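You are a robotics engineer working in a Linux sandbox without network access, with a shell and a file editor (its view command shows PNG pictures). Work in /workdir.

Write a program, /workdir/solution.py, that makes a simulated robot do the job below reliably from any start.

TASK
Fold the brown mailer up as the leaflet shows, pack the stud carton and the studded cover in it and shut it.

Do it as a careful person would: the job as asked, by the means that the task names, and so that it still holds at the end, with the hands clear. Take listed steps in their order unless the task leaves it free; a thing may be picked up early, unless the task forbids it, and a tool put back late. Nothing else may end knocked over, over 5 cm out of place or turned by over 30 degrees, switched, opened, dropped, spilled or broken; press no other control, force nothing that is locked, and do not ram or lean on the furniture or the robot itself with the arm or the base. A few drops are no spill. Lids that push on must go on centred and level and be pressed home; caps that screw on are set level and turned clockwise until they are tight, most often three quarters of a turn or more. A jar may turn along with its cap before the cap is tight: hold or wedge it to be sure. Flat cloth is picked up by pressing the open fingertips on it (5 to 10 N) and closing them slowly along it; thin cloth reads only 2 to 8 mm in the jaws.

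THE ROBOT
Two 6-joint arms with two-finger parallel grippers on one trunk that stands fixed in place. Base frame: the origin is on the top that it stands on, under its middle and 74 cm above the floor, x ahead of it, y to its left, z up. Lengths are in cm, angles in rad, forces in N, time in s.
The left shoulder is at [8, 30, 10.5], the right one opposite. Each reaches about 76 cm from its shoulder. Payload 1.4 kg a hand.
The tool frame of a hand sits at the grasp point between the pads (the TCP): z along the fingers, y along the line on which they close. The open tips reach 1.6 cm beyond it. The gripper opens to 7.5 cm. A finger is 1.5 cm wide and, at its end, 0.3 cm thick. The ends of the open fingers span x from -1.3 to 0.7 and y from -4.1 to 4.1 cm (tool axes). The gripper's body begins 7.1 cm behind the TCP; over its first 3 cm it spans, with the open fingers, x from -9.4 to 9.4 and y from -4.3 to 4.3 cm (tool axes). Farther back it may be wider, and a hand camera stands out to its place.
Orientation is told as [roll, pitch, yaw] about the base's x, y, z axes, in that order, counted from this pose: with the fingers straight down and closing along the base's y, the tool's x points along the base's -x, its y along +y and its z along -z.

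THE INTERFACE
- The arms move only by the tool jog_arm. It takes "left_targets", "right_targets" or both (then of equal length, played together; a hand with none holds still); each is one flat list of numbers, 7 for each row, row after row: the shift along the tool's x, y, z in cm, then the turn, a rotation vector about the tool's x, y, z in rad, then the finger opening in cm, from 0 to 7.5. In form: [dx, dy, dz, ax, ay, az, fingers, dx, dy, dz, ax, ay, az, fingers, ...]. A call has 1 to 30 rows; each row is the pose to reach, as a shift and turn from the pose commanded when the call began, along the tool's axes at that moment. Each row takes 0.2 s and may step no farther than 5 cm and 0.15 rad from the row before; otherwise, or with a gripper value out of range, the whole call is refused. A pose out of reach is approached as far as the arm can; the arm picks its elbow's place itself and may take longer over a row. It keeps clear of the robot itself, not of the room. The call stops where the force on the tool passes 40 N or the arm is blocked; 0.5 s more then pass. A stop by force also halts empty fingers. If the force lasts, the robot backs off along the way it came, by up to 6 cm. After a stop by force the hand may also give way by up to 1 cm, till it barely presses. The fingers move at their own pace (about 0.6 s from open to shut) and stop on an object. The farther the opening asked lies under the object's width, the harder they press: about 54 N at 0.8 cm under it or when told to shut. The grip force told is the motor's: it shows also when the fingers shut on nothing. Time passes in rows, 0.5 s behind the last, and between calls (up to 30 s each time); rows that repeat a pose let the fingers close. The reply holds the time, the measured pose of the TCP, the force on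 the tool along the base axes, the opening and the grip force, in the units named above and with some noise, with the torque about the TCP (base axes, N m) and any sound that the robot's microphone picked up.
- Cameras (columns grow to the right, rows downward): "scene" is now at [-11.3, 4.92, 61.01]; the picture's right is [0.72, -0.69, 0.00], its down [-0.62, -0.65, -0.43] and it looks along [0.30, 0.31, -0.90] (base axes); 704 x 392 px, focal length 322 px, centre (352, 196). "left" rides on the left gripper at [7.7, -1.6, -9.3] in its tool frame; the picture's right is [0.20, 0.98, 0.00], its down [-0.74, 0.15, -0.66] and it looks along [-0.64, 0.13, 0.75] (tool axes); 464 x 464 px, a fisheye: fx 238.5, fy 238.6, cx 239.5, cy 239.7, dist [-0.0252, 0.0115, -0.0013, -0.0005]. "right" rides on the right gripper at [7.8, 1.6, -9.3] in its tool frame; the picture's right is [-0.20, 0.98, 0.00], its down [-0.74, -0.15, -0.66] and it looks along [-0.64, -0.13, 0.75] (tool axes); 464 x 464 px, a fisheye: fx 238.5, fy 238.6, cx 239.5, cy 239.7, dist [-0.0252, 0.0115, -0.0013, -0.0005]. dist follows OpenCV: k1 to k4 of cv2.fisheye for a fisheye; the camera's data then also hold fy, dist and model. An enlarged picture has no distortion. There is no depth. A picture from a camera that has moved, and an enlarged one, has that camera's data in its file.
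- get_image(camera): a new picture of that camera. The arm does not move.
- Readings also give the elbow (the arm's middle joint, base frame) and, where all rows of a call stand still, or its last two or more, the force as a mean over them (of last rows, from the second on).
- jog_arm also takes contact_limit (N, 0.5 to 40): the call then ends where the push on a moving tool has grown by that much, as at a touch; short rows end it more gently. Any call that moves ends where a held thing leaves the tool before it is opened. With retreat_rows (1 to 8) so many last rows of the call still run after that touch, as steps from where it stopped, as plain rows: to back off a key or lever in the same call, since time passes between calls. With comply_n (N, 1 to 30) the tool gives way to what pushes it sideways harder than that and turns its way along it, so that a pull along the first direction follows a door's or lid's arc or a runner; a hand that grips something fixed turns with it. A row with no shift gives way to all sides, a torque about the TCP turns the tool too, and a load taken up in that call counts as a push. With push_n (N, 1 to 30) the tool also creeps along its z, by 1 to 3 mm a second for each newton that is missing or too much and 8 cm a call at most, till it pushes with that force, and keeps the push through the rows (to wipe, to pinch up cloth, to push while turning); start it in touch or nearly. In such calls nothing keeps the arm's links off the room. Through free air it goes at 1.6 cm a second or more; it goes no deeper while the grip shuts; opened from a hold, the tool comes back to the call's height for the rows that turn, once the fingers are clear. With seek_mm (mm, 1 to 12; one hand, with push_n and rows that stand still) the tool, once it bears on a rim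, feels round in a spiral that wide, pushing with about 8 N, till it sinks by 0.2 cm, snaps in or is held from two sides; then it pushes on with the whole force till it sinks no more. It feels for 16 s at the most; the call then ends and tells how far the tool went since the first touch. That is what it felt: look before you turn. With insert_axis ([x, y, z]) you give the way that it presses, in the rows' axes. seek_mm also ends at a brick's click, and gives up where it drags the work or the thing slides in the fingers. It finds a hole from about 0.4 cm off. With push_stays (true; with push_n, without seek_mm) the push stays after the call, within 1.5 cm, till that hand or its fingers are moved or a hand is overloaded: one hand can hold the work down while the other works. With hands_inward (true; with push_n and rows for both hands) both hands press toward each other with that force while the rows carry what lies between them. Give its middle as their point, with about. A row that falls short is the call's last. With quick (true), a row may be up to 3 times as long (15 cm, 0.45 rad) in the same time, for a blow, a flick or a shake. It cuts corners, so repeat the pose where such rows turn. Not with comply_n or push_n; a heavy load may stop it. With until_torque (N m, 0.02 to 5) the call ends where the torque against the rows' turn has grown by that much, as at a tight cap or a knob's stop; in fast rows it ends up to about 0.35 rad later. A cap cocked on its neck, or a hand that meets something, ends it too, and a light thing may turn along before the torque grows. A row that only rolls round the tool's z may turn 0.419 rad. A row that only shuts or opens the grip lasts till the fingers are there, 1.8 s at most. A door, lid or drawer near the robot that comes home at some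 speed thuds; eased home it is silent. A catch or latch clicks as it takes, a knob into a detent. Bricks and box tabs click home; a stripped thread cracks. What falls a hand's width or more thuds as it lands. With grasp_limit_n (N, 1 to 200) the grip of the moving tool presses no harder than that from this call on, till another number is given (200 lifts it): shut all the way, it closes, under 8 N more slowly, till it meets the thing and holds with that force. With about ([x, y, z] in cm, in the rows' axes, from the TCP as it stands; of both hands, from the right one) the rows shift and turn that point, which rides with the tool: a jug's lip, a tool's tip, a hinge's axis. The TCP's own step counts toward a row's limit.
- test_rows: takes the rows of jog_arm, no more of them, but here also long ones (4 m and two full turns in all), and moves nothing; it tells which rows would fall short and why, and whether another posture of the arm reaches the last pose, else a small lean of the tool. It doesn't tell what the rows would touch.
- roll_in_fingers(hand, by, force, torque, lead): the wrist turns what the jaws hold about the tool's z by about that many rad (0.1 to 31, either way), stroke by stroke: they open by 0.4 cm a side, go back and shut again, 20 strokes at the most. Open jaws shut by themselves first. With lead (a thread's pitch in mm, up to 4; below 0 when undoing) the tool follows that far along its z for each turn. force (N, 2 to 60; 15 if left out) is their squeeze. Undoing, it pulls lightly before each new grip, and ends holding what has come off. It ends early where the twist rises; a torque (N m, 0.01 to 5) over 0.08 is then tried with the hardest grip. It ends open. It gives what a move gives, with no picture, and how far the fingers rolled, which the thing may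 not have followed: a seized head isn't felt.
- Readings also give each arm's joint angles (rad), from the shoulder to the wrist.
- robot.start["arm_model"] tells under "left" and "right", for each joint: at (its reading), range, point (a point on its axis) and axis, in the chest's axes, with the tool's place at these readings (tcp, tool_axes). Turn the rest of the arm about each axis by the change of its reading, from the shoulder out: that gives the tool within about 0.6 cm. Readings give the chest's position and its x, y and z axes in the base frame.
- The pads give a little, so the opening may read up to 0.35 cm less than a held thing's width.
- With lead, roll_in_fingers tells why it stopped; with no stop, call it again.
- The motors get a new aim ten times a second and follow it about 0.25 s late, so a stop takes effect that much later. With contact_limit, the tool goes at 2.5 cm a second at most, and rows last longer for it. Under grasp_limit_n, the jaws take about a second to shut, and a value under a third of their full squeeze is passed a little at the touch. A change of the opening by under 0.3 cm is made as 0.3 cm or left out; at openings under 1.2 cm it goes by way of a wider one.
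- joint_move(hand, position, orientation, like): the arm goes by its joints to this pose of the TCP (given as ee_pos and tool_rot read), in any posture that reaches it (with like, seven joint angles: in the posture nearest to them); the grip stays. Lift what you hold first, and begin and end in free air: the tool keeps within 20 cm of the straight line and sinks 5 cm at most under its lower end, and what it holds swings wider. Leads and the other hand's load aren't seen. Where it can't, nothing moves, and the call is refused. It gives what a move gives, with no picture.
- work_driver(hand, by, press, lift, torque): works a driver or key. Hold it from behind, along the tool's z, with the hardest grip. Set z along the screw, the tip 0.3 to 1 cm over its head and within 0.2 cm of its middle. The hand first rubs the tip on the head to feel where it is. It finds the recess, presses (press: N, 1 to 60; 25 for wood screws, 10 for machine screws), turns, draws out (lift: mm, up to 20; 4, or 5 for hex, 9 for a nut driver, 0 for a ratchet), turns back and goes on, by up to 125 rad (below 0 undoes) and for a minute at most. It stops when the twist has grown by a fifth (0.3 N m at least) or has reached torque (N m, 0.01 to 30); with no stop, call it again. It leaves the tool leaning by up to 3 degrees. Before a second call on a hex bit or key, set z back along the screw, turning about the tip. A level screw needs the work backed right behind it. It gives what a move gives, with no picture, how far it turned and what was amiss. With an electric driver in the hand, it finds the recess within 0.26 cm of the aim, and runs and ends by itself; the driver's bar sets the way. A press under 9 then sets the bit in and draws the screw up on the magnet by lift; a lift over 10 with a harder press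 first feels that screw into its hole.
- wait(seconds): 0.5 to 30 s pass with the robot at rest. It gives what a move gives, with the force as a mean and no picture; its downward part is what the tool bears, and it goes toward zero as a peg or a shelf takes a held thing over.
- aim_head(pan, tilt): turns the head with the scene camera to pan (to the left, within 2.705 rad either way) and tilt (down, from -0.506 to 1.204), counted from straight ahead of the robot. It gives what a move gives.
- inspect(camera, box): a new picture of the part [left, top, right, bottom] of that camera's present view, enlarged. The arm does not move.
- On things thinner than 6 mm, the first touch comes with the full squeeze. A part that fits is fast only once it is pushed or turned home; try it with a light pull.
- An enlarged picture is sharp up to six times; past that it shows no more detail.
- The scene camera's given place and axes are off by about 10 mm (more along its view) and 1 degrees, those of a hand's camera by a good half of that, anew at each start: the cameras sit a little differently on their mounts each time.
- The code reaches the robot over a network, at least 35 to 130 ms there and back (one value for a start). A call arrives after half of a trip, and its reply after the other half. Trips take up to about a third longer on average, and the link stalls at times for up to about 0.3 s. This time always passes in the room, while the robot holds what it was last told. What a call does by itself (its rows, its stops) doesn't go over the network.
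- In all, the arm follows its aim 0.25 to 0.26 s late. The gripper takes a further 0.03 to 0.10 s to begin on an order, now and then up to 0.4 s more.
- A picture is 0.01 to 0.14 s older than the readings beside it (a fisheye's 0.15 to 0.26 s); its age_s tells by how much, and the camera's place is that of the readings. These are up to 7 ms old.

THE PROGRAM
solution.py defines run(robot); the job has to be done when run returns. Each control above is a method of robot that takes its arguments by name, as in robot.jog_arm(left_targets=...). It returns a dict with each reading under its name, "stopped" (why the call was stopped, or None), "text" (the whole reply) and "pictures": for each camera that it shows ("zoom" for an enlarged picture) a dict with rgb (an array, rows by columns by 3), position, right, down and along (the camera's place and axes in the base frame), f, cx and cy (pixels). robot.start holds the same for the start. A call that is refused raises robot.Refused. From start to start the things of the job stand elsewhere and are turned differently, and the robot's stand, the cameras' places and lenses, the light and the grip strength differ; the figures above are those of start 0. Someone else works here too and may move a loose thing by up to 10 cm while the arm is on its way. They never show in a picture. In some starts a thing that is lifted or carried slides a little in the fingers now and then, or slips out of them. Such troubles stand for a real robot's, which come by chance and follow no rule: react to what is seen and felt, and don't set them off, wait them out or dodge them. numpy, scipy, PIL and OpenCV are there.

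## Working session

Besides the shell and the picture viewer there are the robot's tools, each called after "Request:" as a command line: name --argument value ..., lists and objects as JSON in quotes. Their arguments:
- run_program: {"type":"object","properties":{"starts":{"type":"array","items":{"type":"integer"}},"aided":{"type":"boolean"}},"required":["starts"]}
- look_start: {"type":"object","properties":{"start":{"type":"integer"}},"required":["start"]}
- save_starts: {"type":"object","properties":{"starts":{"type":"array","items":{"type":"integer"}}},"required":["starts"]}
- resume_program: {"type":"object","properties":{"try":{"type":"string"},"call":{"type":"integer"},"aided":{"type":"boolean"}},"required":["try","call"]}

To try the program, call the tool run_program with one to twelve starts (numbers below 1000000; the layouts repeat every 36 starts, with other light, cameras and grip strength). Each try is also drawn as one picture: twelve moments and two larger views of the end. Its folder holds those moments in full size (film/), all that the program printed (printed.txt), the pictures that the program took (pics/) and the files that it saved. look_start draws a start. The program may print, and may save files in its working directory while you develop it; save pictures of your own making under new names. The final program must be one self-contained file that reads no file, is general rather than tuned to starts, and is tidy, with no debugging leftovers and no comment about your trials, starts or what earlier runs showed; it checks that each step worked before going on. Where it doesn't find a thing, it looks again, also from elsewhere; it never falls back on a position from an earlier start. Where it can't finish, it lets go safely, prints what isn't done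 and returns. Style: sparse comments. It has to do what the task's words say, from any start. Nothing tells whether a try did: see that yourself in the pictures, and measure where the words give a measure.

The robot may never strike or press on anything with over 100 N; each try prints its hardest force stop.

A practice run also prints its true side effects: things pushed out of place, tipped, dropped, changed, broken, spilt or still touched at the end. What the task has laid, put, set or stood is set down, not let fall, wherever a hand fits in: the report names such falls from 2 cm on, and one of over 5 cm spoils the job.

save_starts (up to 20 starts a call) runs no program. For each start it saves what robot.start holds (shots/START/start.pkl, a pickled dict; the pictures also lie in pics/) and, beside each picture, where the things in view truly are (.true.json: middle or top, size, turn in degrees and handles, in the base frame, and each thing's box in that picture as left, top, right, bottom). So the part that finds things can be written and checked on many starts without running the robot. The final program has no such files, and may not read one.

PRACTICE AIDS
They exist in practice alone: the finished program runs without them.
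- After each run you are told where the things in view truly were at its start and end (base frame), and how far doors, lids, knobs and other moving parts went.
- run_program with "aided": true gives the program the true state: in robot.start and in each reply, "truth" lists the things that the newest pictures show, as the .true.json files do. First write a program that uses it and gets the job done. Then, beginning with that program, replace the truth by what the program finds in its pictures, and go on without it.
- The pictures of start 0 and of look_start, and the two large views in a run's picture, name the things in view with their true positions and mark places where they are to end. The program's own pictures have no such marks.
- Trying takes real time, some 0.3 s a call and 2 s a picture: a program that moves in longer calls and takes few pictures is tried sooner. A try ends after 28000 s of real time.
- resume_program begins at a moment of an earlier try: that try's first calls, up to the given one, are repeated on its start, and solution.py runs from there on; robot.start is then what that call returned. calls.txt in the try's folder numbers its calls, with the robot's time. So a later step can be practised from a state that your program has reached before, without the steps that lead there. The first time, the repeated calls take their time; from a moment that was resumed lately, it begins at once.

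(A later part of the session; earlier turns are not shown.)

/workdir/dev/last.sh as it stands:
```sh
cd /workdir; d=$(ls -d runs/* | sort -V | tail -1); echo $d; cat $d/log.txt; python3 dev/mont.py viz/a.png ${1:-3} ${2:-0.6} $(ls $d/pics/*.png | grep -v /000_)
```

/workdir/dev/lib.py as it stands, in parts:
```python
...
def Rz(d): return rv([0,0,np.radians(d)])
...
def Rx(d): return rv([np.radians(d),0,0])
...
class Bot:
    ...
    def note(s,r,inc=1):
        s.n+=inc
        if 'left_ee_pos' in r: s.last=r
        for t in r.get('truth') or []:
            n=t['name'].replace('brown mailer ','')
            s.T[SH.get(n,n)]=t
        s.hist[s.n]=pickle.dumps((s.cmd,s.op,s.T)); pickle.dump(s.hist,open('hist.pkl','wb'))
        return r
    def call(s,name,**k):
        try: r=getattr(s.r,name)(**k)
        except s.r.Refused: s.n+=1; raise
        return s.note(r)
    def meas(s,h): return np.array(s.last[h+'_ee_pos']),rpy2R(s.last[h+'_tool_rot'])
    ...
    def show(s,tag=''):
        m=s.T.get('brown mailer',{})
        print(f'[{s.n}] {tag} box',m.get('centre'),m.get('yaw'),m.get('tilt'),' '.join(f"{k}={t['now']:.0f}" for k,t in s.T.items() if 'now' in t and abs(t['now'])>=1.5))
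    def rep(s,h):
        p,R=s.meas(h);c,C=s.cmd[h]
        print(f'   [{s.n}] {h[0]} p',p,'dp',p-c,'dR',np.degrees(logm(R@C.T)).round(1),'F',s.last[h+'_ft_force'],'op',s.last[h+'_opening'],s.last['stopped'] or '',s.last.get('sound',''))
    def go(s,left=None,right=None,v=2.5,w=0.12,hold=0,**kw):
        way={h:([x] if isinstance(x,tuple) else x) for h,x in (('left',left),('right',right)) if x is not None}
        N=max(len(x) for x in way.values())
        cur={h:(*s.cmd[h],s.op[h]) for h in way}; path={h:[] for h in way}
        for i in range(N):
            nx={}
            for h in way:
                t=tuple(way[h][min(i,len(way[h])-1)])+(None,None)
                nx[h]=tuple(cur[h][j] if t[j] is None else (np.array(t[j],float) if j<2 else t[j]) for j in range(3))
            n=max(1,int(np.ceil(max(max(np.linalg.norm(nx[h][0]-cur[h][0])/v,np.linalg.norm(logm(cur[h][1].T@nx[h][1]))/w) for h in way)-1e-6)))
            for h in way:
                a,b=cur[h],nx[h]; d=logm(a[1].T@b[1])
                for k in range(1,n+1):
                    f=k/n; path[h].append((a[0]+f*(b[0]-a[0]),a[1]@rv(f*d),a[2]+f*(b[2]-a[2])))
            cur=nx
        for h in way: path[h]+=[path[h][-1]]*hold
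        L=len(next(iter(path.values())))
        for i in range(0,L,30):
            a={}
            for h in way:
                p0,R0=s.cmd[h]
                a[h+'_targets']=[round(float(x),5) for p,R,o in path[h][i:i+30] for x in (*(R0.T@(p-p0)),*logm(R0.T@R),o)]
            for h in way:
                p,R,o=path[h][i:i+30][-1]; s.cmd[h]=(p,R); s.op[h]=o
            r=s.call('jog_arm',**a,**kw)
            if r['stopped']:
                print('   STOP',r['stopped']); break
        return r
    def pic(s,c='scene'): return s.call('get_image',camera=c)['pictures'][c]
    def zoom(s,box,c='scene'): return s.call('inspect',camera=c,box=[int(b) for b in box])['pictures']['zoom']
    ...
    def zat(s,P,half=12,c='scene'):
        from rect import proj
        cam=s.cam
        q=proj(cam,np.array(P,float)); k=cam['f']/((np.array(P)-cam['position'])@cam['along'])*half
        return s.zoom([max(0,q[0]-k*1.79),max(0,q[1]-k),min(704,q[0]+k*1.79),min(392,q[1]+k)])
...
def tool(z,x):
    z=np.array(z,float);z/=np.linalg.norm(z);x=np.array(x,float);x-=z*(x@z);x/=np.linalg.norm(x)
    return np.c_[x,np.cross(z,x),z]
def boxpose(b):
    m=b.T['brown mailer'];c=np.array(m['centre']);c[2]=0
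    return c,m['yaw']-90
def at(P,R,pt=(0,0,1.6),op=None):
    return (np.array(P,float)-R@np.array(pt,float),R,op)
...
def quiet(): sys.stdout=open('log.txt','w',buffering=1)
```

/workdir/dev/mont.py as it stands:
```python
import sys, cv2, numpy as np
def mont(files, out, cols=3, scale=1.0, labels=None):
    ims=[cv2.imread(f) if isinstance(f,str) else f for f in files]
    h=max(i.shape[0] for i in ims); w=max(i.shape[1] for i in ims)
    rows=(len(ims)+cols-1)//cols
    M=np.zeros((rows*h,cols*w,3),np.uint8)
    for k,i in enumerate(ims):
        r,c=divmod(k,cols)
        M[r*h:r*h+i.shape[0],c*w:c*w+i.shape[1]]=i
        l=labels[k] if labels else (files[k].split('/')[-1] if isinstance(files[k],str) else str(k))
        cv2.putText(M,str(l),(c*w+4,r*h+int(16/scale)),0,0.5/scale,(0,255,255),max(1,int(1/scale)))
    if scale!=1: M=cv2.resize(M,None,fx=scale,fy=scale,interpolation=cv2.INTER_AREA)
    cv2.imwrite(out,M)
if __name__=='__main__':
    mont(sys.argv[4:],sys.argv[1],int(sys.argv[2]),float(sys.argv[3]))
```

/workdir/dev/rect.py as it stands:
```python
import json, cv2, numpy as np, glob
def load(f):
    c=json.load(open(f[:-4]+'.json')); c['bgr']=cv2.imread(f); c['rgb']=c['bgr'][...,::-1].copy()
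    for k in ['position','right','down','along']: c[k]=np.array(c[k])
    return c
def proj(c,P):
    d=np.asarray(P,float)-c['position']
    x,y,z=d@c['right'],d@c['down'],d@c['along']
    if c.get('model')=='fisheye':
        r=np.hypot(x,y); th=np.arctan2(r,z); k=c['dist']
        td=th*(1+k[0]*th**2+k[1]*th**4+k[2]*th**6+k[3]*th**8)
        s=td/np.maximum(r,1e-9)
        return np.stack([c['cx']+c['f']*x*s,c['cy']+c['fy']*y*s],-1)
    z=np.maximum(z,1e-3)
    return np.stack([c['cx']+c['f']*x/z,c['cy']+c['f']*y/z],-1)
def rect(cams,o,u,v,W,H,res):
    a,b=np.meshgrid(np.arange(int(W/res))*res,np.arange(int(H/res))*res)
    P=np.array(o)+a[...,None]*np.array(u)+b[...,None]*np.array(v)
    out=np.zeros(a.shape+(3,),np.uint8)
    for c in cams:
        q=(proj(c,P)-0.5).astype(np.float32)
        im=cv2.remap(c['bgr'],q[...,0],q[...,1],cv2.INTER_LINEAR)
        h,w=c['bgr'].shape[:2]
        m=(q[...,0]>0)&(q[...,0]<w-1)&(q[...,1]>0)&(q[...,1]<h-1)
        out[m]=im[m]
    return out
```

View /workdir/viz/a.png

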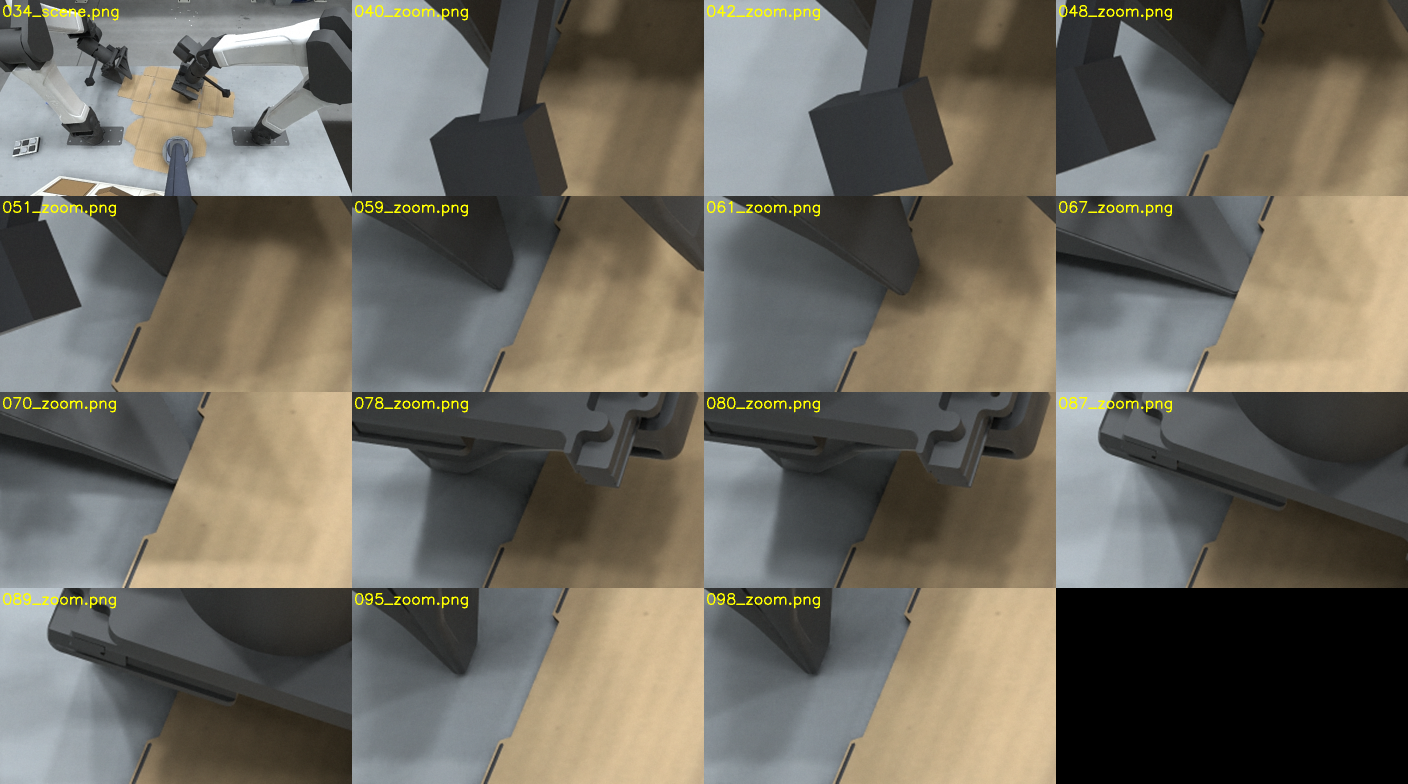

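```bash
cd /workdir; head -45 runs/011_start0/calls.txt | tail -22 | tr '\n' ';'; cat > solution.py <<'E'
import sys; sys.path.insert(0,'/workdir/dev')
from lib import *
def run(robot):
    quiet()
    b=Bot(robot,('011_start0',40))
    b.cam=b.pic();b.show()
    c,yaw=boxpose(b);B=Rz(yaw)
    W=lambda u,v,z:c+B@[u,v,z]
    lo=(0,3.9,1.6)
    T=lambda t:B@tool(Rx(-t)@[0,0,-1],[-1,0,0])
    b.go(left=at(W(0,21.5,3.5),T(25),lo),v=0.3);b.rep('left');b.show()
    b.go(left=at(W(0,20,4),T(50),lo),v=0.4);b.rep('left');b.show()
    b.zat(W(0,16,3),10)
    b.go(left=at(W(0,18,5),T(60),lo),v=0.4);b.rep('left');b.show()
    b.go(left=at(W(0,27,2),T(60),lo),v=1);b.show('released')
    b.zat(W(0,16,3),10)
    b.call('wait',seconds=10);b.show('waited')
    R=T(55)
    b.go(left=at(W(0,26,1.0),R,op=0))
    b.go(left=at(W(0,19,1.0),R),v=1);b.show()
    for a in [45,70,90,105,120,140]:
        pts=[at(W(0,10.83+4.5*np.cos(t)+0.4*np.sin(t),max(1,4.5*np.sin(t))),R) for t in np.radians(np.linspace(20,a,6))]
        b.go(left=pts,v=1);b.rep('left');b.show(a)
        if a in(90,140): b.zat(W(0,12,3),10)
        b.go(left=pts[::-1],v=1.5);b.show('released')
        b.call('wait',seconds=5);b.show('waited')
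    b.call('wait',seconds=30);b.show('waited')
    b.pic()
E
```

```text
24 29.4 s jog_arm;25 29.5 s inspect;26 30.4 s jog_arm;27 30.5 s get_image;28 31.6 s jog_arm;29 34.0 s jog_arm;30 35.5 s jog_arm;31 37.5 s jog_arm;32 37.7 s inspect;33 40.1 s jog_arm;34 40.3 s inspect;35 41.7 s jog_arm;36 43.4 s jog_arm;37 44.8 s jog_arm;38 46.9 s jog_arm;39 47.0 s inspect;40 49.4 s jog_arm;41 49.5 s inspect;42 51.0 s jog_arm;43 54.6 s jog_arm;44 56.5 s jog_arm;45 57.9 s jog_arm;
```

Request:
resume_program --try "011_start0" --call 40 --aided true

```text
start 0: the program ran to its end; ended at 164 s after 32 calls; force stops 2, the hardest at 40 N; side effects: spares box is still touched; picture: runs/012_start0/film.png
truly, at the start (base frame, cm): brown mailer middle [20.1, 1.5, 0.2], turned 77.0 degrees; stud carton middle [19.0, 47.0, 1.0], turned 67.0 degrees; brown mailer inside top [19.7, 1.6, 0.3], turned 77.0 degrees; studded cover middle [1.9, 53.4, 0.9], turned -77.0 degrees; brown mailer right inner wall middle [24.7, 21.6, 0.2], turned to 0.0 degrees (shut 90.0, open 0.0); brown mailer right front ear middle [31.9, 12.4, 0.2], turned to -0.0 degrees (shut 90.0, open 0.0); brown mailer right wall top middle [24.0, 18.4, 0.2], turned to 0.0 degrees (shut 90.0, open 0.0); brown mailer left front ear middle [26.0, -13.4, 0.2], turned to -0.0 degrees (shut 90.0, open 0.0); brown mailer right outer wall middle [23.2, 15.1, 0.2], turned to 0.0 degrees (shut 90.0, open 0.0); brown mailer left inner wall middle [15.5, -18.6, 0.2], turned to 0.0 degrees (shut 90.0, open 0.0); brown mailer left wall top middle [16.2, -15.3, 0.2], turned to 0.0 degrees (shut 90.0, open 0.0); brown mailer right back ear middle [14.2, 16.5, 0.2], turned to 0.0 degrees (shut 90.0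, open 0.0); brown mailer left outer wall middle [17.0, -12.0, 0.2], turned to 0.0 degrees (shut 90.0, open 0.0); brown mailer front wall middle [29.0, -0.5, 0.2], turned to 0.0 degrees (shut 90.0, open 0.0); brown mailer right lid wing middle [4.9, 17.3, 0.2], turned to 0.0 degrees (shut 90.0, open 0.0); brown mailer left back ear middle [8.3, -9.3, 0.2], turned to 0.0 degrees (shut 90.0, open 0.0)
truly, at the end (base frame, cm): brown mailer middle [22.4, -3.1, 0.2], turned 72.0 degrees; stud carton middle [19.0, 47.0, 1.0], turned 67.0 degrees; brown mailer inside top [22.1, -2.9, 0.3], turned 72.0 degrees; studded cover middle [1.9, 53.4, 0.9], turned -77.0 degrees; brown mailer right inner wall middle [28.8, 16.4, 1.4], turned to 6.1 degrees (shut 90.0, open 0.0); brown mailer front wall middle [31.2, -5.9, 0.2], turned to 0.1 degrees (shut 90.0, open 0.0); brown mailer left outer wall middle [18.1, -16.3, 0.2], turned to 0.0 degrees (shut 90.0, open 0.0); brown mailer right wall top middle [27.8, 13.4, 0.7], turned to 3.1 degrees (shut 90.0, open 0.0); brown mailer left front ear middle [27.0, -18.5, 0.2], turned to 0.1 degrees (shut 90.0, open 0.0); brown mailer back wall middle [13.7, -0.2, 0.2], turned to -0.0 degrees (shut 90.0, open 0.0); brown mailer left wall top middle [17.1, -19.5, 0.2], turned to -0.0 degrees (shut 90.0, open 0.0); brown mailer right outer wall middle [26.7, 10.1, 0.4], turned to 4.4 degrees (shut 90.0, open 0.0); brown mailer left back ear middle [9.7, -12.8, 0.2], turned to 0.2 degrees (shut 90.0, open 0.0); brown mailer left inner wall middle [16.0, -22.7, 0.2], turned to -0.0 degrees (shut 90.0, open 0.0); brown mailer right back ear middle [17.9, 12.3, 0.2], turned to 0.0 degrees (shut 90.0, open 0.0); brown mailer right front ear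 middle [35.2, 6.7, 0.2], turned to 0.0 degrees (shut 90.0, open 0.0)
truly, parts that move: brown mailer right inner wall turns from 90 (shut) to 0 (open) degrees: 0 at the start, 0 to 16.8 on the way, 6.1 at the end; brown mailer right front ear turns from 90 (shut) to 0 (open) degrees: -0 at the start, -0 to -0 on the way, 0 at the end; brown mailer right wall top turns from 90 (shut) to 0 (open) degrees: 0 at the start, 0 to 13.6 on the way, 3.1 at the end; brown mailer left front ear turns from 90 (shut) to 0 (open) degrees: -0 at the start, -0 to 0.1 on the way, 0.1 at the end; brown mailer right outer wall turns from 90 (shut) to 0 (open) degrees: 0 at the start, 0 to 13.8 on the way, 4.4 at the end; brown mailer left inner wall turns from 90 (shut) to 0 (open) degrees: 0 at the start, 0 to 0 on the way, -0 at the end; brown mailer left wall top turns from 90 (shut) to 0 (open) degrees: 0 at the start, 0 to 0 on the way, -0 at the end; brown mailer right back ear turns from 90 (shut) to 0 (open) degrees: 0 at the start, 0 to 0 on the way, 0 at the end
```

```bash
/workdir/dev/last.sh 3 0.6
```

```text
runs/012_start0
[41]  box [23.2, 0.7, 0.2] 78.0 0 lIW=2 lWT=2 lOW=4
   [42] l p [27.46 20.15  5.69] dp [ 0.38  1.22 -0.91] dR [ 4.1 -1.1 -0.4] F [1.7, 1.9, -1.0] op 7.49  
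[42]  box [23.2, 0.7, 0.2] 78.0 0 lIW=5 lWT=6 lOW=8
   [43] l p [27.58 21.12  6.63] dp [ 0.49  2.11 -1.39] dR [ 7.2 -3.  -1.3] F [-2.0, 4.6, 1.9] op 7.49  
[43]  box [23.2, 0.7, 0.2] 78.0 0 lIW=11 lWT=11 lOW=2
   [45] l p [27.43 19.77  7.9 ] dp [ 0.6   2.02 -1.28] dR [ 6.6 -3.5 -1.3] F [0.4, 2.9, -0.2] op 7.49  
[45]  box [23.2, 0.6, 0.2] 78.0 0 lIW=17 lWT=14 lOW=8
[46] released box [23.2, 0.6, 0.2] 78.0 0 lIW=6 lWT=3 lOW=4
[48] waited box [23.2, 0.6, 0.2] 78.0 0 lIW=6 lWT=3 lOW=4
[50]  box [23.4, 0.2, 0.2] 76.0 0 lIW=10 lWT=6
   STOP stopped in row 4 (left hand): the force on the tool passed its limit at 40 N (the readings are from after the stop); the commanded pose is now the measured one
   [51] l p [29.5  21.18  1.59] dp [ 3.06  5.22 -2.51] dR [ 5.1 -6.4  1.2] F [-0.3, 0.5, 0.8] op 0.0 stopped in row 4 (left hand): the force on the tool passed its limit at 40 N (the readings are from after the stop); the commanded pose is now the measured one 
[51] 45 box [22.9, -1.5, 0.2] 73.0 0 lIW=6 lWT=3 lOW=4
[52] released box [22.9, -1.5, 0.2] 73.0 0 lIW=6 lWT=3 lOW=4
[53] waited box [22.9, -1.5, 0.2] 73.0 0 lIW=6 lWT=3 lOW=4
   [54] l p [29.62 20.17  2.05] dp [ 3.5   5.72 -3.1 ] dR [ 5.7 -7.5  1.4] F [3.3, 4.1, 0.0] op 0.0  
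[54] 70 box [22.8, -1.8, 0.2] 73.0 0 lIW=9 lWT=6 lOW=6
[55] released box [22.8, -1.8, 0.2] 73.0 0 lIW=6 lWT=3 lOW=5
[56] waited box [22.8, -1.8, 0.2] 73.0 0 lIW=6 lWT=3 lOW=5
   [57] l p [29.17 18.52  2.19] dp [ 3.36  5.55 -3.23] dR [ 6.1 -7.   1.1] F [3.7, 3.4, 0.2] op 0.0  
[57] 90 box [22.8, -2.1, 0.2] 72.0 0 lIW=12 lWT=9 lOW=12
[59] released box [22.8, -2.1, 0.2] 73.0 0 lIW=6 lWT=3 lOW=5
[60] waited box [22.8, -2.1, 0.2] 73.0 0 lIW=6 lWT=3 lOW=5
   [61] l p [29.01 17.48  1.86] dp [ 3.45  5.67 -3.4 ] dR [ 6.1 -7.1  1.1] F [1.7, 3.6, 0.9] op 0.0  
[61] 105 box [22.7, -2.3, 0.2] 72.0 0 lIW=13 lWT=10 lOW=14
[62] released box [22.7, -2.3, 0.2] 72.0 0 lIW=6 lWT=3 lOW=5
[63] waited box [22.7, -2.3, 0.2] 72.0 0 lIW=6 lWT=3 lOW=5
   [64] l p [28.99 16.45  1.45] dp [ 3.66  5.74 -3.36] dR [ 6.1 -7.1  1.5] F [4.0, 4.8, 2.2] op 0.0  
[64] 120 box [22.6, -2.8, 0.2] 72.0 0 lIW=15 lWT=12 lOW=13
[65] released box [22.5, -2.8, 0.2] 72.0 0 lIW=6 lWT=3 lOW=5
[66] waited box [22.5, -2.8, 0.2] 72.0 0 lIW=6 lWT=3 lOW=5
   STOP stopped in row 11 (left hand): the force on the tool passed its limit at 40 N (the readings are from after the stop); the commanded pose is now the measured one
   [67] l p [28.95 16.53  1.42] dp [ 3.89  7.08 -2.39] dR [ 5.8 -7.1  1.4] F [0.6, -0.2, 0.2] op 0.0 stopped in row 11 (left hand): the force on the tool passed its limit at 40 N (the readings are from after the stop); the commanded pose is now the measured one 
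[67] 140 box [22.5, -3.0, 0.2] 72.0 0 lIW=13 lWT=10 lOW=14
[69] released box [22.4, -3.1, 0.2] 72.0 0 lIW=6 lWT=3 lOW=4
[70] waited box [22.4, -3.1, 0.2] 72.0 0 lIW=6 lWT=3 lOW=4
[71] waited box [22.4, -3.1, 0.2] 72.0 0 lIW=6 lWT=3 lOW=4
```

View /workdir/viz/a.png

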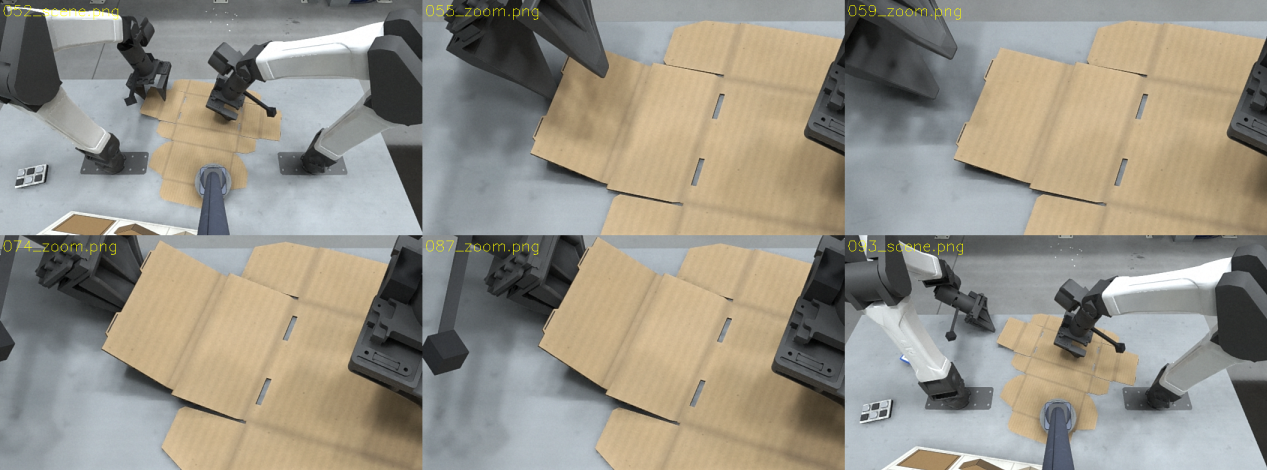

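```bash
cd /workdir; python3 - <<'E'
s=open('dev/lib.py').read()
s=s.replace("""                print('   STOP',r['stopped']); break""","""                print('   STOP',r['stopped'])
                for h in way: s.cmd[h]=s.meas(h)
                s.note(r,0); break""")
s=s.replace(""",s.last['stopped'] or '',s.last.get('sound',''))""",""",*[l for l in s.last['text'].split('\\n') if not l.startswith(('left_','right_','time','chest','head','left joints','right joints'))])""")
open('dev/lib.py','w').write(s)
E
cat > solution.py <<'E'
import sys; sys.path.insert(0,'/workdir/dev')
from lib import *
def run(robot):
    quiet()
    b=Bot(robot,('012_start0',48))
    b.cam=b.pic();b.show()
    c,yaw=boxpose(b);B=Rz(yaw)
    W=lambda u,v,z:c+B@[u,v,z]
    lo=(0,3.9,1.6)
    T=lambda t:B@tool(Rx(-t)@[0,0,-1],[-1,0,0])
    R=T(60)
    b.go(left=at(W(0,26,0.8),R,op=0),hold=3)
    b.go(left=[at(W(0,22.3,0.8),R),at(W(0,21,3),R),at(W(0,19,4),R),at(W(0,16,4),R)],v=0.7);b.rep('left');b.show()
    for a in [45,70,90,105,120,140]:
        pts=[at(W(0,10.83+5*np.cos(t)+0.4*np.sin(t),max(1,5*np.sin(t)-0.4*np.cos(t))),T(60 if t<1.5 else 60-(t-1.5)*40)) for t in np.radians(np.linspace(30,a,6))]
        b.go(left=pts,v=1);b.rep('left');b.show(a)
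        if a in(90,140): b.zat(W(0,12,3),10)
        b.go(left=pts[::-1]+([at(W(0,23,1.5),R)] if a<80 else []),v=1.5);b.show('released')
        b.call('wait',seconds=5);b.show('waited')
        if a<80: b.go(left=[at(W(0,21,3),R),at(W(0,19,4),R)],v=1)
    b.call('wait',seconds=30);b.show('waited')
    b.pic()
E
```

```text
(no output)
```

Request:
resume_program --try "012_start0" --call 48 --aided true

```text
start 0: the program ran to its end; ended at 177 s after 27 calls; force stops 0; side effects: spares box is still touched; picture: runs/013_start0/film.png
truly, at the start (base frame, cm): brown mailer middle [20.1, 1.5, 0.2], turned 77.0 degrees; stud carton middle [19.0, 47.0, 1.0], turned 67.0 degrees; brown mailer inside top [19.7, 1.6, 0.3], turned 77.0 degrees; studded cover middle [1.9, 53.4, 0.9], turned -77.0 degrees; brown mailer right inner wall middle [24.7, 21.6, 0.2], turned to 0.0 degrees (shut 90.0, open 0.0); brown mailer right front ear middle [31.9, 12.4, 0.2], turned to -0.0 degrees (shut 90.0, open 0.0); brown mailer right wall top middle [24.0, 18.4, 0.2], turned to 0.0 degrees (shut 90.0, open 0.0); brown mailer left front ear middle [26.0, -13.4, 0.2], turned to -0.0 degrees (shut 90.0, open 0.0); brown mailer right outer wall middle [23.2, 15.1, 0.2], turned to 0.0 degrees (shut 90.0, open 0.0); brown mailer left inner wall middle [15.5, -18.6, 0.2], turned to 0.0 degrees (shut 90.0, open 0.0); brown mailer left wall top middle [16.2, -15.3, 0.2], turned to 0.0 degrees (shut 90.0, open 0.0); brown mailer right back ear middle [14.2, 16.5, 0.2], turned to 0.0 degrees (shut 90.0, open 0.0); brown mailer left outer wall middle [17.0, -12.0, 0.2], turned to 0.0 degrees (shut 90.0, open 0.0); brown mailer front wall middle [29.0, -0.5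, 0.2], turned to 0.0 degrees (shut 90.0, open 0.0); brown mailer right lid wing middle [4.9, 17.3, 0.2], turned to 0.0 degrees (shut 90.0, open 0.0); brown mailer left back ear middle [8.3, -9.3, 0.2], turned to 0.0 degrees (shut 90.0, open 0.0)
truly, at the end (base frame, cm): brown mailer middle [23.2, 0.6, 0.2], turned 78.0 degrees; stud carton middle [19.0, 47.0, 1.0], turned 67.0 degrees; brown mailer inside top [22.8, 0.7, 0.3], turned 78.0 degrees; studded cover middle [1.9, 53.4, 0.9], turned -77.0 degrees; brown mailer right outer wall middle [25.6, 12.3, 3.0], turned to 68.6 degrees (shut 90.0, open 0.0); brown mailer right wall top middle [25.9, 13.5, 6.2], turned to 2.9 degrees (shut 90.0, open 0.0); brown mailer right inner wall middle [26.0, 14.2, 9.4], turned to 5.9 degrees (shut 90.0, open 0.0); brown mailer left outer wall middle [20.4, -13.0, 0.2], turned to 0.0 degrees (shut 90.0, open 0.0); brown mailer left front ear middle [29.4, -14.2, 0.2], turned to 0.0 degrees (shut 90.0, open 0.0); brown mailer right front ear middle [34.8, 11.7, 0.2], turned to 0.0 degrees (shut 90.0, open 0.0); brown mailer front wall middle [32.2, -1.3, 0.2], turned to 0.1 degrees (shut 90.0, open 0.0); brown mailer right back ear middle [17.0, 15.4, 0.2], turned to 0.0 degrees (shut 90.0, open 0.0); brown mailer left wall top middle [19.7, -16.3, 0.2], turned to -0.0 degrees (shut 90.0, open 0.0); brown mailer left back ear middle [11.6, -10.5, 0.2], turned to 0.0 degrees (shut 90.0, open 0.0); brown mailer back wall middle [14.2, 2.5, 0.2], turned to 0.0 degrees (shut 90.0, open 0.0); brown mailer left inner wall middle [19.0, -19.6, 0.2], turned to -0.0 degrees (shut 90.0, open 0.0)
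truly, parts that move: brown mailer right inner wall turns from 90 (shut) to 0 (open) degrees: 0 at the start, 0 to 16.8 on the way, 5.9 at the end; brown mailer right front ear turns from 90 (shut) to 0 (open) degrees: -0 at the start, -0 to -0 on the way, 0 at the end; brown mailer right wall top turns from 90 (shut) to 0 (open) degrees: 0 at the start, 0 to 13.6 on the way, 2.9 at the end; brown mailer left front ear turns from 90 (shut) to 0 (open) degrees: -0 at the start, -0 to -0 on the way, 0 at the end; brown mailer right outer wall turns from 90 (shut) to 0 (open) degrees: 0 at the start, 0 to 135.1 on the way, 68.6 at the end; brown mailer left inner wall turns from 90 (shut) to 0 (open) degrees: 0 at the start, 0 to 0 on the way, -0 at the end; brown mailer left wall top turns from 90 (shut) to 0 (open) degrees: 0 at the start, 0 to 0 on the way, -0 at the end; brown mailer right back ear turns from 90 (shut) to 0 (open) degrees: 0 at the start, 0 to 0 on the way, 0 at the end
```

```bash
/workdir/dev/last.sh 4 0.5
```

```text
runs/013_start0
[49]  box [23.2, 0.6, 0.2] 78.0 0 lIW=6 lWT=3 lOW=4
   [51] l p [27.17 18.22  4.32] dp [ 0.36  0.61 -0.48] dR [ 1.7 -0.7 -0.2] F [2.1, 4.2, -0.4] op 0.0
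[51]  box [23.2, 0.6, 0.2] 78.0 0 lIW=11 lWT=9 lOW=29
   [52] l p [26.86 16.82  3.68] dp [ 0.33  0.54 -0.37] dR [ 1.7 -0.8 -0.3] F [3.4, 2.9, -0.7] op 0.0
[52] 45 box [23.2, 0.5, 0.2] 78.0 0 lIW=11 lWT=8 lOW=34
[53] released box [23.2, 0.5, 0.2] 78.0 0 lIW=6 lWT=3 lOW=13
[54] waited box [23.2, 0.6, 0.2] 78.0 0 lIW=6 lWT=3 lOW=13
   [56] l p [26.43 15.14  4.64] dp [ 0.26  0.55 -0.72] dR [ 2.  -0.7 -0.4] F [3.3, 3.3, -1.5] op 0.0
[56] 70 box [23.2, 0.5, 0.2] 78.0 0 lIW=6 lWT=3 lOW=53
[57] released box [23.2, 0.5, 0.2] 78.0 0 lIW=6 lWT=3 lOW=23
[58] waited box [23.2, 0.5, 0.2] 78.0 0 lIW=6 lWT=3 lOW=23
   [60] l p [26.13 13.32  5.45] dp [ 0.32  0.42 -0.42] dR [ 1.  -0.4  0.1] F [3.7, 3.1, -1.1] op 0.0
[60] 90 box [23.2, 0.5, 0.2] 78.0 0 lIW=6 lWT=3 lOW=78
[62] released box [23.2, 0.5, 0.2] 78.0 0 lIW=6 lWT=3 lOW=36
[63] waited box [23.2, 0.5, 0.2] 78.0 0 lIW=6 lWT=3 lOW=36
   [64] l p [25.83 11.65  5.82] dp [ 0.32  0.21 -0.21] dR [ 0.1 -0.1  0.6] F [1.0, 2.2, -0.5] op 0.0
[64] 105 box [23.2, 0.5, 0.2] 78.0 0 lIW=6 lWT=3 lOW=98
[65] released box [23.2, 0.5, 0.2] 78.0 0 lIW=6 lWT=3 lOW=46
[66] waited box [23.2, 0.5, 0.2] 78.0 0 lIW=6 lWT=3 lOW=46
   [67] l p [25.32 10.23  5.65] dp [ 0.12  0.22 -0.17] dR [-0.  -0.3  0.3] F [3.1, 1.0, -1.2] op 0.0
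[67] 120 box [23.2, 0.5, 0.2] 78.0 0 lIW=6 lWT=3 lOW=115
[68] released box [23.2, 0.5, 0.2] 78.0 0 lIW=6 lWT=3 lOW=56
[69] waited box [23.2, 0.6, 0.2] 78.0 0 lIW=6 lWT=3 lOW=56
   [70] l p [24.89  8.55  5.1 ] dp [0.06 0.26 0.1 ] dR [-0.  -0.3 -0.1] F [1.5, 1.4, 1.0] op 0.0
[70] 140 box [23.2, 0.6, 0.2] 78.0 0 lIW=6 lWT=3 lOW=135
[72] released box [23.2, 0.6, 0.2] 78.0 0 lIW=6 lWT=3 lOW=69
[73] waited box [23.2, 0.6, 0.2] 78.0 0 lIW=6 lWT=3 lOW=69
[74] waited box [23.2, 0.6, 0.2] 78.0 0 lIW=6 lWT=3 lOW=69
```

View /workdir/viz/a.png

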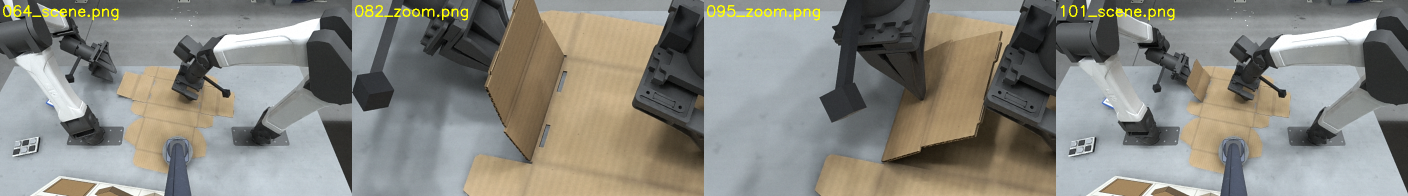

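```bash
cd /workdir; cat > solution.py <<'E'
import sys; sys.path.insert(0,'/workdir/dev')
from lib import *
def run(robot):
    quiet()
    b=Bot(robot,('013_start0',70))
    b.cam=b.pic();b.show()
    c,yaw=boxpose(b);B=Rz(yaw)
    W=lambda u,v,z:c+B@[u,v,z]
    T=lambda t:B@tool(Rx(-t)@[0,0,-1],[-1,0,0])
    p,R=b.cmd['right']
    b.go(right=[(p+[0,0,4],R),(p+B@[0,-3,4],R),(p+B@[0,-3,0],R)])
    for a in [155,170,185]:
        pts=[at(W(0,10.83+5*np.cos(t)+0.4*np.sin(t),5*np.sin(t)-0.4*np.cos(t)),T(60 if t<1.5 else max(20,60-(t-1.5)*40))) for t in np.radians(np.linspace(60,a,7))]
        b.go(left=pts if a>155 else pts[-1:],v=1);b.rep('left');b.show(a)
        if a>180: b.zat(W(0,12,3),10)
        b.go(left=pts[::-1],v=1.5);b.show('released')
    b.go(left=[at(W(0,14,14.5),T(30)),at(W(0,8,14.5),T(0)),at(W(0,8,11),T(0))])
    b.go(left=[at(W(0,10.83+10*np.cos(t),10*np.sin(t)),T(-10)) for t in np.radians([100,80,60,45])],v=1);b.rep('left');b.show('back')
    b.go(left=at(W(0,8,12),T(0)),v=1);b.show('released')
    b.go(left=[at(W(0,10.83+10*np.cos(t),10*np.sin(t)),T(-10)) for t in np.radians([100,80,60,40,20,3])],v=1);b.rep('left');b.show('back')
    b.go(left=[at(W(0,10.83+10*np.cos(t),10*np.sin(t)),T(-10)) for t in np.radians([20,40,60,80,100,130])],v=1);b.show('released')
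    b.pic()
E
```

```text
(no output)
```

Request:
resume_program --try "013_start0" --call 70 --aided true

```text
start 0: the program ran to its end; ended at 178 s after 15 calls; force stops 0; side effects: spares box is still touched; picture: runs/014_start0/film.png
truly, at the start (base frame, cm): brown mailer middle [20.1, 1.5, 0.2], turned 77.0 degrees; stud carton middle [19.0, 47.0, 1.0], turned 67.0 degrees; brown mailer inside top [19.7, 1.6, 0.3], turned 77.0 degrees; studded cover middle [1.9, 53.4, 0.9], turned -77.0 degrees; brown mailer right inner wall middle [24.7, 21.6, 0.2], turned to 0.0 degrees (shut 90.0, open 0.0); brown mailer right front ear middle [31.9, 12.4, 0.2], turned to -0.0 degrees (shut 90.0, open 0.0); brown mailer right wall top middle [24.0, 18.4, 0.2], turned to 0.0 degrees (shut 90.0, open 0.0); brown mailer left front ear middle [26.0, -13.4, 0.2], turned to -0.0 degrees (shut 90.0, open 0.0); brown mailer right outer wall middle [23.2, 15.1, 0.2], turned to 0.0 degrees (shut 90.0, open 0.0); brown mailer left inner wall middle [15.5, -18.6, 0.2], turned to 0.0 degrees (shut 90.0, open 0.0); brown mailer left wall top middle [16.2, -15.3, 0.2], turned to 0.0 degrees (shut 90.0, open 0.0); brown mailer right back ear middle [14.2, 16.5, 0.2], turned to 0.0 degrees (shut 90.0, open 0.0); brown mailer left outer wall middle [17.0, -12.0, 0.2], turned to 0.0 degrees (shut 90.0, open 0.0); brown mailer front wall middle [29.0, -0.5, 0.2], turned to 0.0 degrees (shut 90.0, open 0.0); brown mailer right lid wing middle [4.9, 17.3, 0.2], turned to 0.0 degrees (shut 90.0, open 0.0); brown mailer left back ear middle [8.3, -9.3, 0.2], turned to 0.0 degrees (shut 90.0, open 0.0)
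truly, at the end (base frame, cm): brown mailer middle [23.2, 0.6, 0.2], turned 78.0 degrees; stud carton middle [19.0, 47.0, 1.0], turned 67.0 degrees; brown mailer inside top [22.8, 0.7, 0.3], turned 78.0 degrees; studded cover middle [1.9, 53.4, 0.9], turned -77.0 degrees; brown mailer left outer wall middle [20.3, -13.0, 0.2], turned to 0.0 degrees (shut 90.0, open 0.0); brown mailer left wall top middle [19.6, -16.3, 0.2], turned to -0.0 degrees (shut 90.0, open 0.0); brown mailer left front ear middle [29.4, -14.2, 0.2], turned to 0.0 degrees (shut 90.0, open 0.0); brown mailer left inner wall middle [19.0, -19.6, 0.2], turned to -0.0 degrees (shut 90.0, open 0.0); brown mailer left back ear middle [11.6, -10.5, 0.2], turned to 0.0 degrees (shut 90.0, open 0.0); brown mailer right outer wall middle [26.0, 13.9, 1.4], turned to 24.0 degrees (shut 90.0, open 0.0); brown mailer front wall middle [32.2, -1.3, 0.2], turned to 0.0 degrees (shut 90.0, open 0.0); brown mailer right wall top middle [26.6, 17.0, 2.8], turned to 1.0 degrees (shut 90.0, open 0.0); brown mailer back wall middle [14.2, 2.5, 0.2], turned to 0.0 degrees (shut 90.0, open 0.0); brown mailer right front ear middle [34.8, 11.7, 0.2], turned to 0.0 degrees (shut 90.0, open 0.0); brown mailer right back ear middle [17.0, 15.4, 0.2], turned to 0.0 degrees (shut 90.0, open 0.0); brown mailer right inner wall middle [27.2, 19.8, 4.4], turned to 4.2 degrees (shut 90.0, open 0.0)
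truly, parts that move: brown mailer right inner wall turns from 90 (shut) to 0 (open) degrees: 0 at the start, 0 to 11.3 on the way, 4.2 at the end; brown mailer right front ear turns from 90 (shut) to 0 (open) degrees: -0 at the start, -0 to -0 on the way, 0 at the end; brown mailer right wall top turns from 90 (shut) to 0 (open) degrees: 0 at the start, 0 to 9.2 on the way, 1 at the end; brown mailer left front ear turns from 90 (shut) to 0 (open) degrees: -0 at the start, -0 to -0 on the way, 0 at the end; brown mailer right outer wall turns from 90 (shut) to 0 (open) degrees: 0 at the start, 0 to 142.2 on the way, 24 at the end; brown mailer left inner wall turns from 90 (shut) to 0 (open) degrees: 0 at the start, 0 to 0 on the way, -0 at the end; brown mailer left wall top turns from 90 (shut) to 0 (open) degrees: 0 at the start, 0 to 0 on the way, -0 at the end; brown mailer right back ear turns from 90 (shut) to 0 (open) degrees: 0 at the start, 0 to 0 on the way, 0 at the end
```

```bash
/workdir/dev/last.sh 4 0.5
```

```text
runs/014_start0
[71]  box [23.2, 0.6, 0.2] 78.0 0 lIW=6 lWT=3 lOW=135
   [73] l p [24.76  8.12  4.76] dp [0.1  0.66 0.78] dR [ 0.2 -0.6  0.1] F [-1.4, 5.1, 6.3] op 0.0
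[73] 155 box [23.2, 0.5, 0.2] 78.0 0 lIW=6 lWT=3 lOW=141
[74] released box [23.2, 0.6, 0.2] 78.0 0 lIW=6 lWT=3 lOW=77
   [75] l p [24.57  8.08  4.63] dp [0.01 1.1  1.86] dR [-0.1 -0.3  0.5] F [0.1, 8.7, 14.4] op 0.0
[75] 170 box [23.2, 0.6, 0.2] 78.0 0 lIW=6 lWT=3 lOW=142
[76] released box [23.2, 0.6, 0.2] 78.0 0 lIW=6 lWT=3 lOW=80
   [77] l p [24.56  8.04  4.55] dp [0.04 1.22 3.08] dR [ 0.3 -0.2  0.4] F [0.5, 10.9, 21.5] op 0.0
[77] 185 box [23.2, 0.6, 0.2] 78.0 0 lIW=6 lWT=3 lOW=142
[79] released box [23.2, 0.6, 0.2] 78.0 0 lIW=6 lWT=3 lOW=82
   [81] l p [26.93 17.51  8.6 ] dp [ 0.07 -0.33 -0.05] dR [-0.6  0.7  0. ] F [1.8, -2.6, 0.4] op 0.0
[81] back box [23.2, 0.6, 0.2] 78.0 0 lIW=5 lWT=2 lOW=42
[82] released box [23.2, 0.6, 0.2] 78.0 0 lIW=5 lWT=2 lOW=63
   [83] l p [27.5  20.34  2.51] dp [ 0.03 -0.35  0.41] dR [-1.  -0.3  0.1] F [-0.8, -1.0, 3.2] op 0.0
[83] back box [23.2, 0.6, 0.2] 78.0 0 lIW=4 lOW=2
[84] released box [23.2, 0.6, 0.2] 78.0 0 lIW=4 lOW=24
```

```bash
cd /workdir; cat > solution.py <<'E'
import sys; sys.path.insert(0,'/workdir/dev')
from lib import *
def run(robot):
    quiet()
    b=Bot(robot,('013_start0',63))
    b.cam=b.pic();b.show()
    c,yaw=boxpose(b);B=Rz(yaw)
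    W=lambda u,v,z:c+B@[u,v,z]
    T=lambda t:B@tool(Rx(-t)@[0,0,-1],[-1,0,0])
    p,R=b.cmd['right']
    b.go(right=[(p+[0,0,4],R),(p+B@[0,-3,4],R),(p+B@[0,-3,0],R)])
    for a,d in [(100,0),(100,5),(100,30),(152,0),(152,2),(152,5),(152,10),(152,30),(152,30)]:
        pts=[at(W(0,10.83+5*np.cos(t)+0.4*np.sin(t),5*np.sin(t)-0.4*np.cos(t)),T(60 if t<1.5 else max(20,60-(t-1.5)*40))) for t in np.radians(np.linspace(40,a,7))]
        b.go(left=pts,v=1.5)
        if d: b.call('wait',seconds=d)
        b.show((a,d))
        b.go(left=pts[::-1],v=1.5);b.show('released')
    for i in range(3): b.call('wait',seconds=30);b.show('waited')
E
```

```text
(no output)
```

Request:
resume_program --try "013_start0" --call 63 --aided true

```text
start 0: the program ran to its end; ended at 375 s after 30 calls; force stops 0; side effects: spares box is still touched; picture: runs/015_start0/film.png
truly, at the start (base frame, cm): brown mailer middle [20.1, 1.5, 0.2], turned 77.0 degrees; stud carton middle [19.0, 47.0, 1.0], turned 67.0 degrees; brown mailer inside top [19.7, 1.6, 0.3], turned 77.0 degrees; studded cover middle [1.9, 53.4, 0.9], turned -77.0 degrees; brown mailer right inner wall middle [24.7, 21.6, 0.2], turned to 0.0 degrees (shut 90.0, open 0.0); brown mailer right front ear middle [31.9, 12.4, 0.2], turned to -0.0 degrees (shut 90.0, open 0.0); brown mailer right wall top middle [24.0, 18.4, 0.2], turned to 0.0 degrees (shut 90.0, open 0.0); brown mailer left front ear middle [26.0, -13.4, 0.2], turned to -0.0 degrees (shut 90.0, open 0.0); brown mailer right outer wall middle [23.2, 15.1, 0.2], turned to 0.0 degrees (shut 90.0, open 0.0); brown mailer left inner wall middle [15.5, -18.6, 0.2], turned to 0.0 degrees (shut 90.0, open 0.0); brown mailer left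 wall top middle [16.2, -15.3, 0.2], turned to 0.0 degrees (shut 90.0, open 0.0); brown mailer right back ear middle [14.2, 16.5, 0.2], turned to 0.0 degrees (shut 90.0, open 0.0); brown mailer left outer wall middle [17.0, -12.0, 0.2], turned to 0.0 degrees (shut 90.0, open 0.0); brown mailer front wall middle [29.0, -0.5, 0.2], turned to 0.0 degrees (shut 90.0, open 0.0); brown mailer right lid wing middle [4.9, 17.3, 0.2], turned to 0.0 degrees (shut 90.0, open 0.0); brown mailer left back ear middle [8.3, -9.3, 0.2], turned to 0.0 degrees (shut 90.0, open 0.0)
truly, at the end (base frame, cm): brown mailer middle [23.2, 0.8, 0.2], turned 78.0 degrees; stud carton middle [19.0, 47.0, 1.0], turned 67.0 degrees; brown mailer inside top [22.8, 0.8, 0.3], turned 78.0 degrees; studded cover middle [1.9, 53.4, 0.9], turned -77.0 degrees; brown mailer left outer wall middle [20.4, -12.9, 0.2], turned to 0.1 degrees (shut 90.0, open 0.0); brown mailer right outer wall middle [25.5, 11.7, 3.2], turned to 83.4 degrees (shut 90.0, open 0.0); brown mailer right wall top middle [25.6, 12.1, 6.6], turned to 2.8 degrees (shut 90.0, open 0.0); brown mailer right inner wall middle [25.6, 12.0, 9.9], turned to 5.7 degrees (shut 90.0, open 0.0); brown mailer left wall top middle [19.7, -16.2, 0.2], turned to -0.0 degrees (shut 90.0, open 0.0); brown mailer left front ear middle [29.4, -14.0, 0.2], turned to 0.0 degrees (shut 90.0, open 0.0); brown mailer right front ear middle [34.8, 11.9, 0.2], turned to -0.0 degrees (shut 90.0, open 0.0); brown mailer right back ear middle [17.0, 15.6, 0.2], turned to -0.0 degrees (shut 90.0, open 0.0); brown mailer left inner wall middle [19.1, -19.4, 0.2], turned to -0.0 degrees (shut 90.0, open 0.0); brown mailer left back ear middle [11.7, -10.4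, 0.2], turned to 0.1 degrees (shut 90.0, open 0.0); brown mailer front wall middle [32.2, -1.1, 0.2], turned to 0.0 degrees (shut 90.0, open 0.0); brown mailer back wall middle [14.2, 2.6, 0.2], turned to 0.0 degrees (shut 90.0, open 0.0)
truly, parts that move: brown mailer right inner wall turns from 90 (shut) to 0 (open) degrees: 0 at the start, 0 to 11.3 on the way, 5.7 at the end; brown mailer right front ear turns from 90 (shut) to 0 (open) degrees: -0 at the start, -0 to -0 on the way, -0 at the end; brown mailer right wall top turns from 90 (shut) to 0 (open) degrees: 0 at the start, 0 to 9.2 on the way, 2.8 at the end; brown mailer left front ear turns from 90 (shut) to 0 (open) degrees: -0 at the start, -0 to -0 on the way, 0 at the end; brown mailer right outer wall turns from 90 (shut) to 0 (open) degrees: 0 at the start, 0 to 140.7 on the way, 83.4 at the end; brown mailer left inner wall turns from 90 (shut) to 0 (open) degrees: 0 at the start, 0 to 0 on the way, -0 at the end; brown mailer left wall top turns from 90 (shut) to 0 (open) degrees: 0 at the start, 0 to 0 on the way, -0 at the end; brown mailer right back ear turns from 90 (shut) to 0 (open) degrees: 0 at the start, 0 to 0 on the way, -0 at the end
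```

```bash
/workdir/dev/last.sh 4 0.5
```

```text
runs/015_start0
[64]  box [23.2, 0.5, 0.2] 78.0 0 lIW=6 lWT=3 lOW=36
[66] (100, 0) box [23.2, 0.5, 0.2] 78.0 0 lIW=6 lWT=3 lOW=91
[67] released box [23.2, 0.5, 0.2] 78.0 0 lIW=6 lWT=3 lOW=43
[69] (100, 5) box [23.2, 0.5, 0.2] 78.0 0 lIW=6 lWT=3 lOW=92
[70] released box [23.2, 0.5, 0.2] 78.0 0 lIW=6 lWT=3 lOW=51
[72] (100, 30) box [23.2, 0.6, 0.2] 78.0 0 lIW=6 lWT=3 lOW=94
[73] released box [23.2, 0.6, 0.2] 78.0 0 lIW=6 lWT=3 lOW=53
[74] (152, 0) box [23.2, 0.6, 0.2] 78.0 0 lIW=6 lWT=3 lOW=140
[75] released box [23.2, 0.6, 0.2] 78.0 0 lIW=6 lWT=3 lOW=72
[77] (152, 2) box [23.2, 0.6, 0.2] 78.0 0 lIW=6 lWT=3 lOW=140
[78] released box [23.2, 0.6, 0.2] 78.0 0 lIW=6 lWT=3 lOW=80
[80] (152, 5) box [23.2, 0.6, 0.2] 78.0 0 lIW=6 lWT=3 lOW=140
[81] released box [23.2, 0.6, 0.2] 78.0 0 lIW=6 lWT=3 lOW=83
[83] (152, 10) box [23.2, 0.6, 0.2] 78.0 0 lIW=6 lWT=3 lOW=140
[84] released box [23.2, 0.6, 0.2] 78.0 0 lIW=6 lWT=3 lOW=83
[86] (152, 30) box [23.2, 0.6, 0.2] 78.0 0 lIW=6 lWT=3 lOW=140
[87] released box [23.2, 0.6, 0.2] 78.0 0 lIW=6 lWT=3 lOW=83
[89] (152, 30) box [23.2, 0.6, 0.2] 78.0 0 lIW=6 lWT=3 lOW=140
[90] released box [23.2, 0.6, 0.2] 78.0 0 lIW=6 lWT=3 lOW=83
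[91] waited box [23.2, 0.7, 0.2] 78.0 0 lIW=6 lWT=3 lOW=83
[92] waited box [23.2, 0.7, 0.2] 78.0 0 lIW=6 lWT=3 lOW=83
[93] waited box [23.2, 0.8, 0.2] 78.0 0 lIW=6 lWT=3 lOW=83
```

```bash
cd /workdir
python3 - <<'E'
import sys; sys.path.insert(0,'dev')
from rect import *
from mont import mont
out=[]
for i in range(36):
    c=load(f'shots/{i}/pics/000_scene.png')
    im=rect([c],[62,80,0],[0,-1,0],[-1,0,0],150,80,0.45)
    for x in [0,20,40,50]:
        for y in range(-60,81,20): cv2.circle(im,(int((80-y)/.45),int((62-x)/.45)),1,(0,0,255),-1)
    out.append(im)
mont(out,'viz/a.png',6)
E
```

```text
(no output)
```

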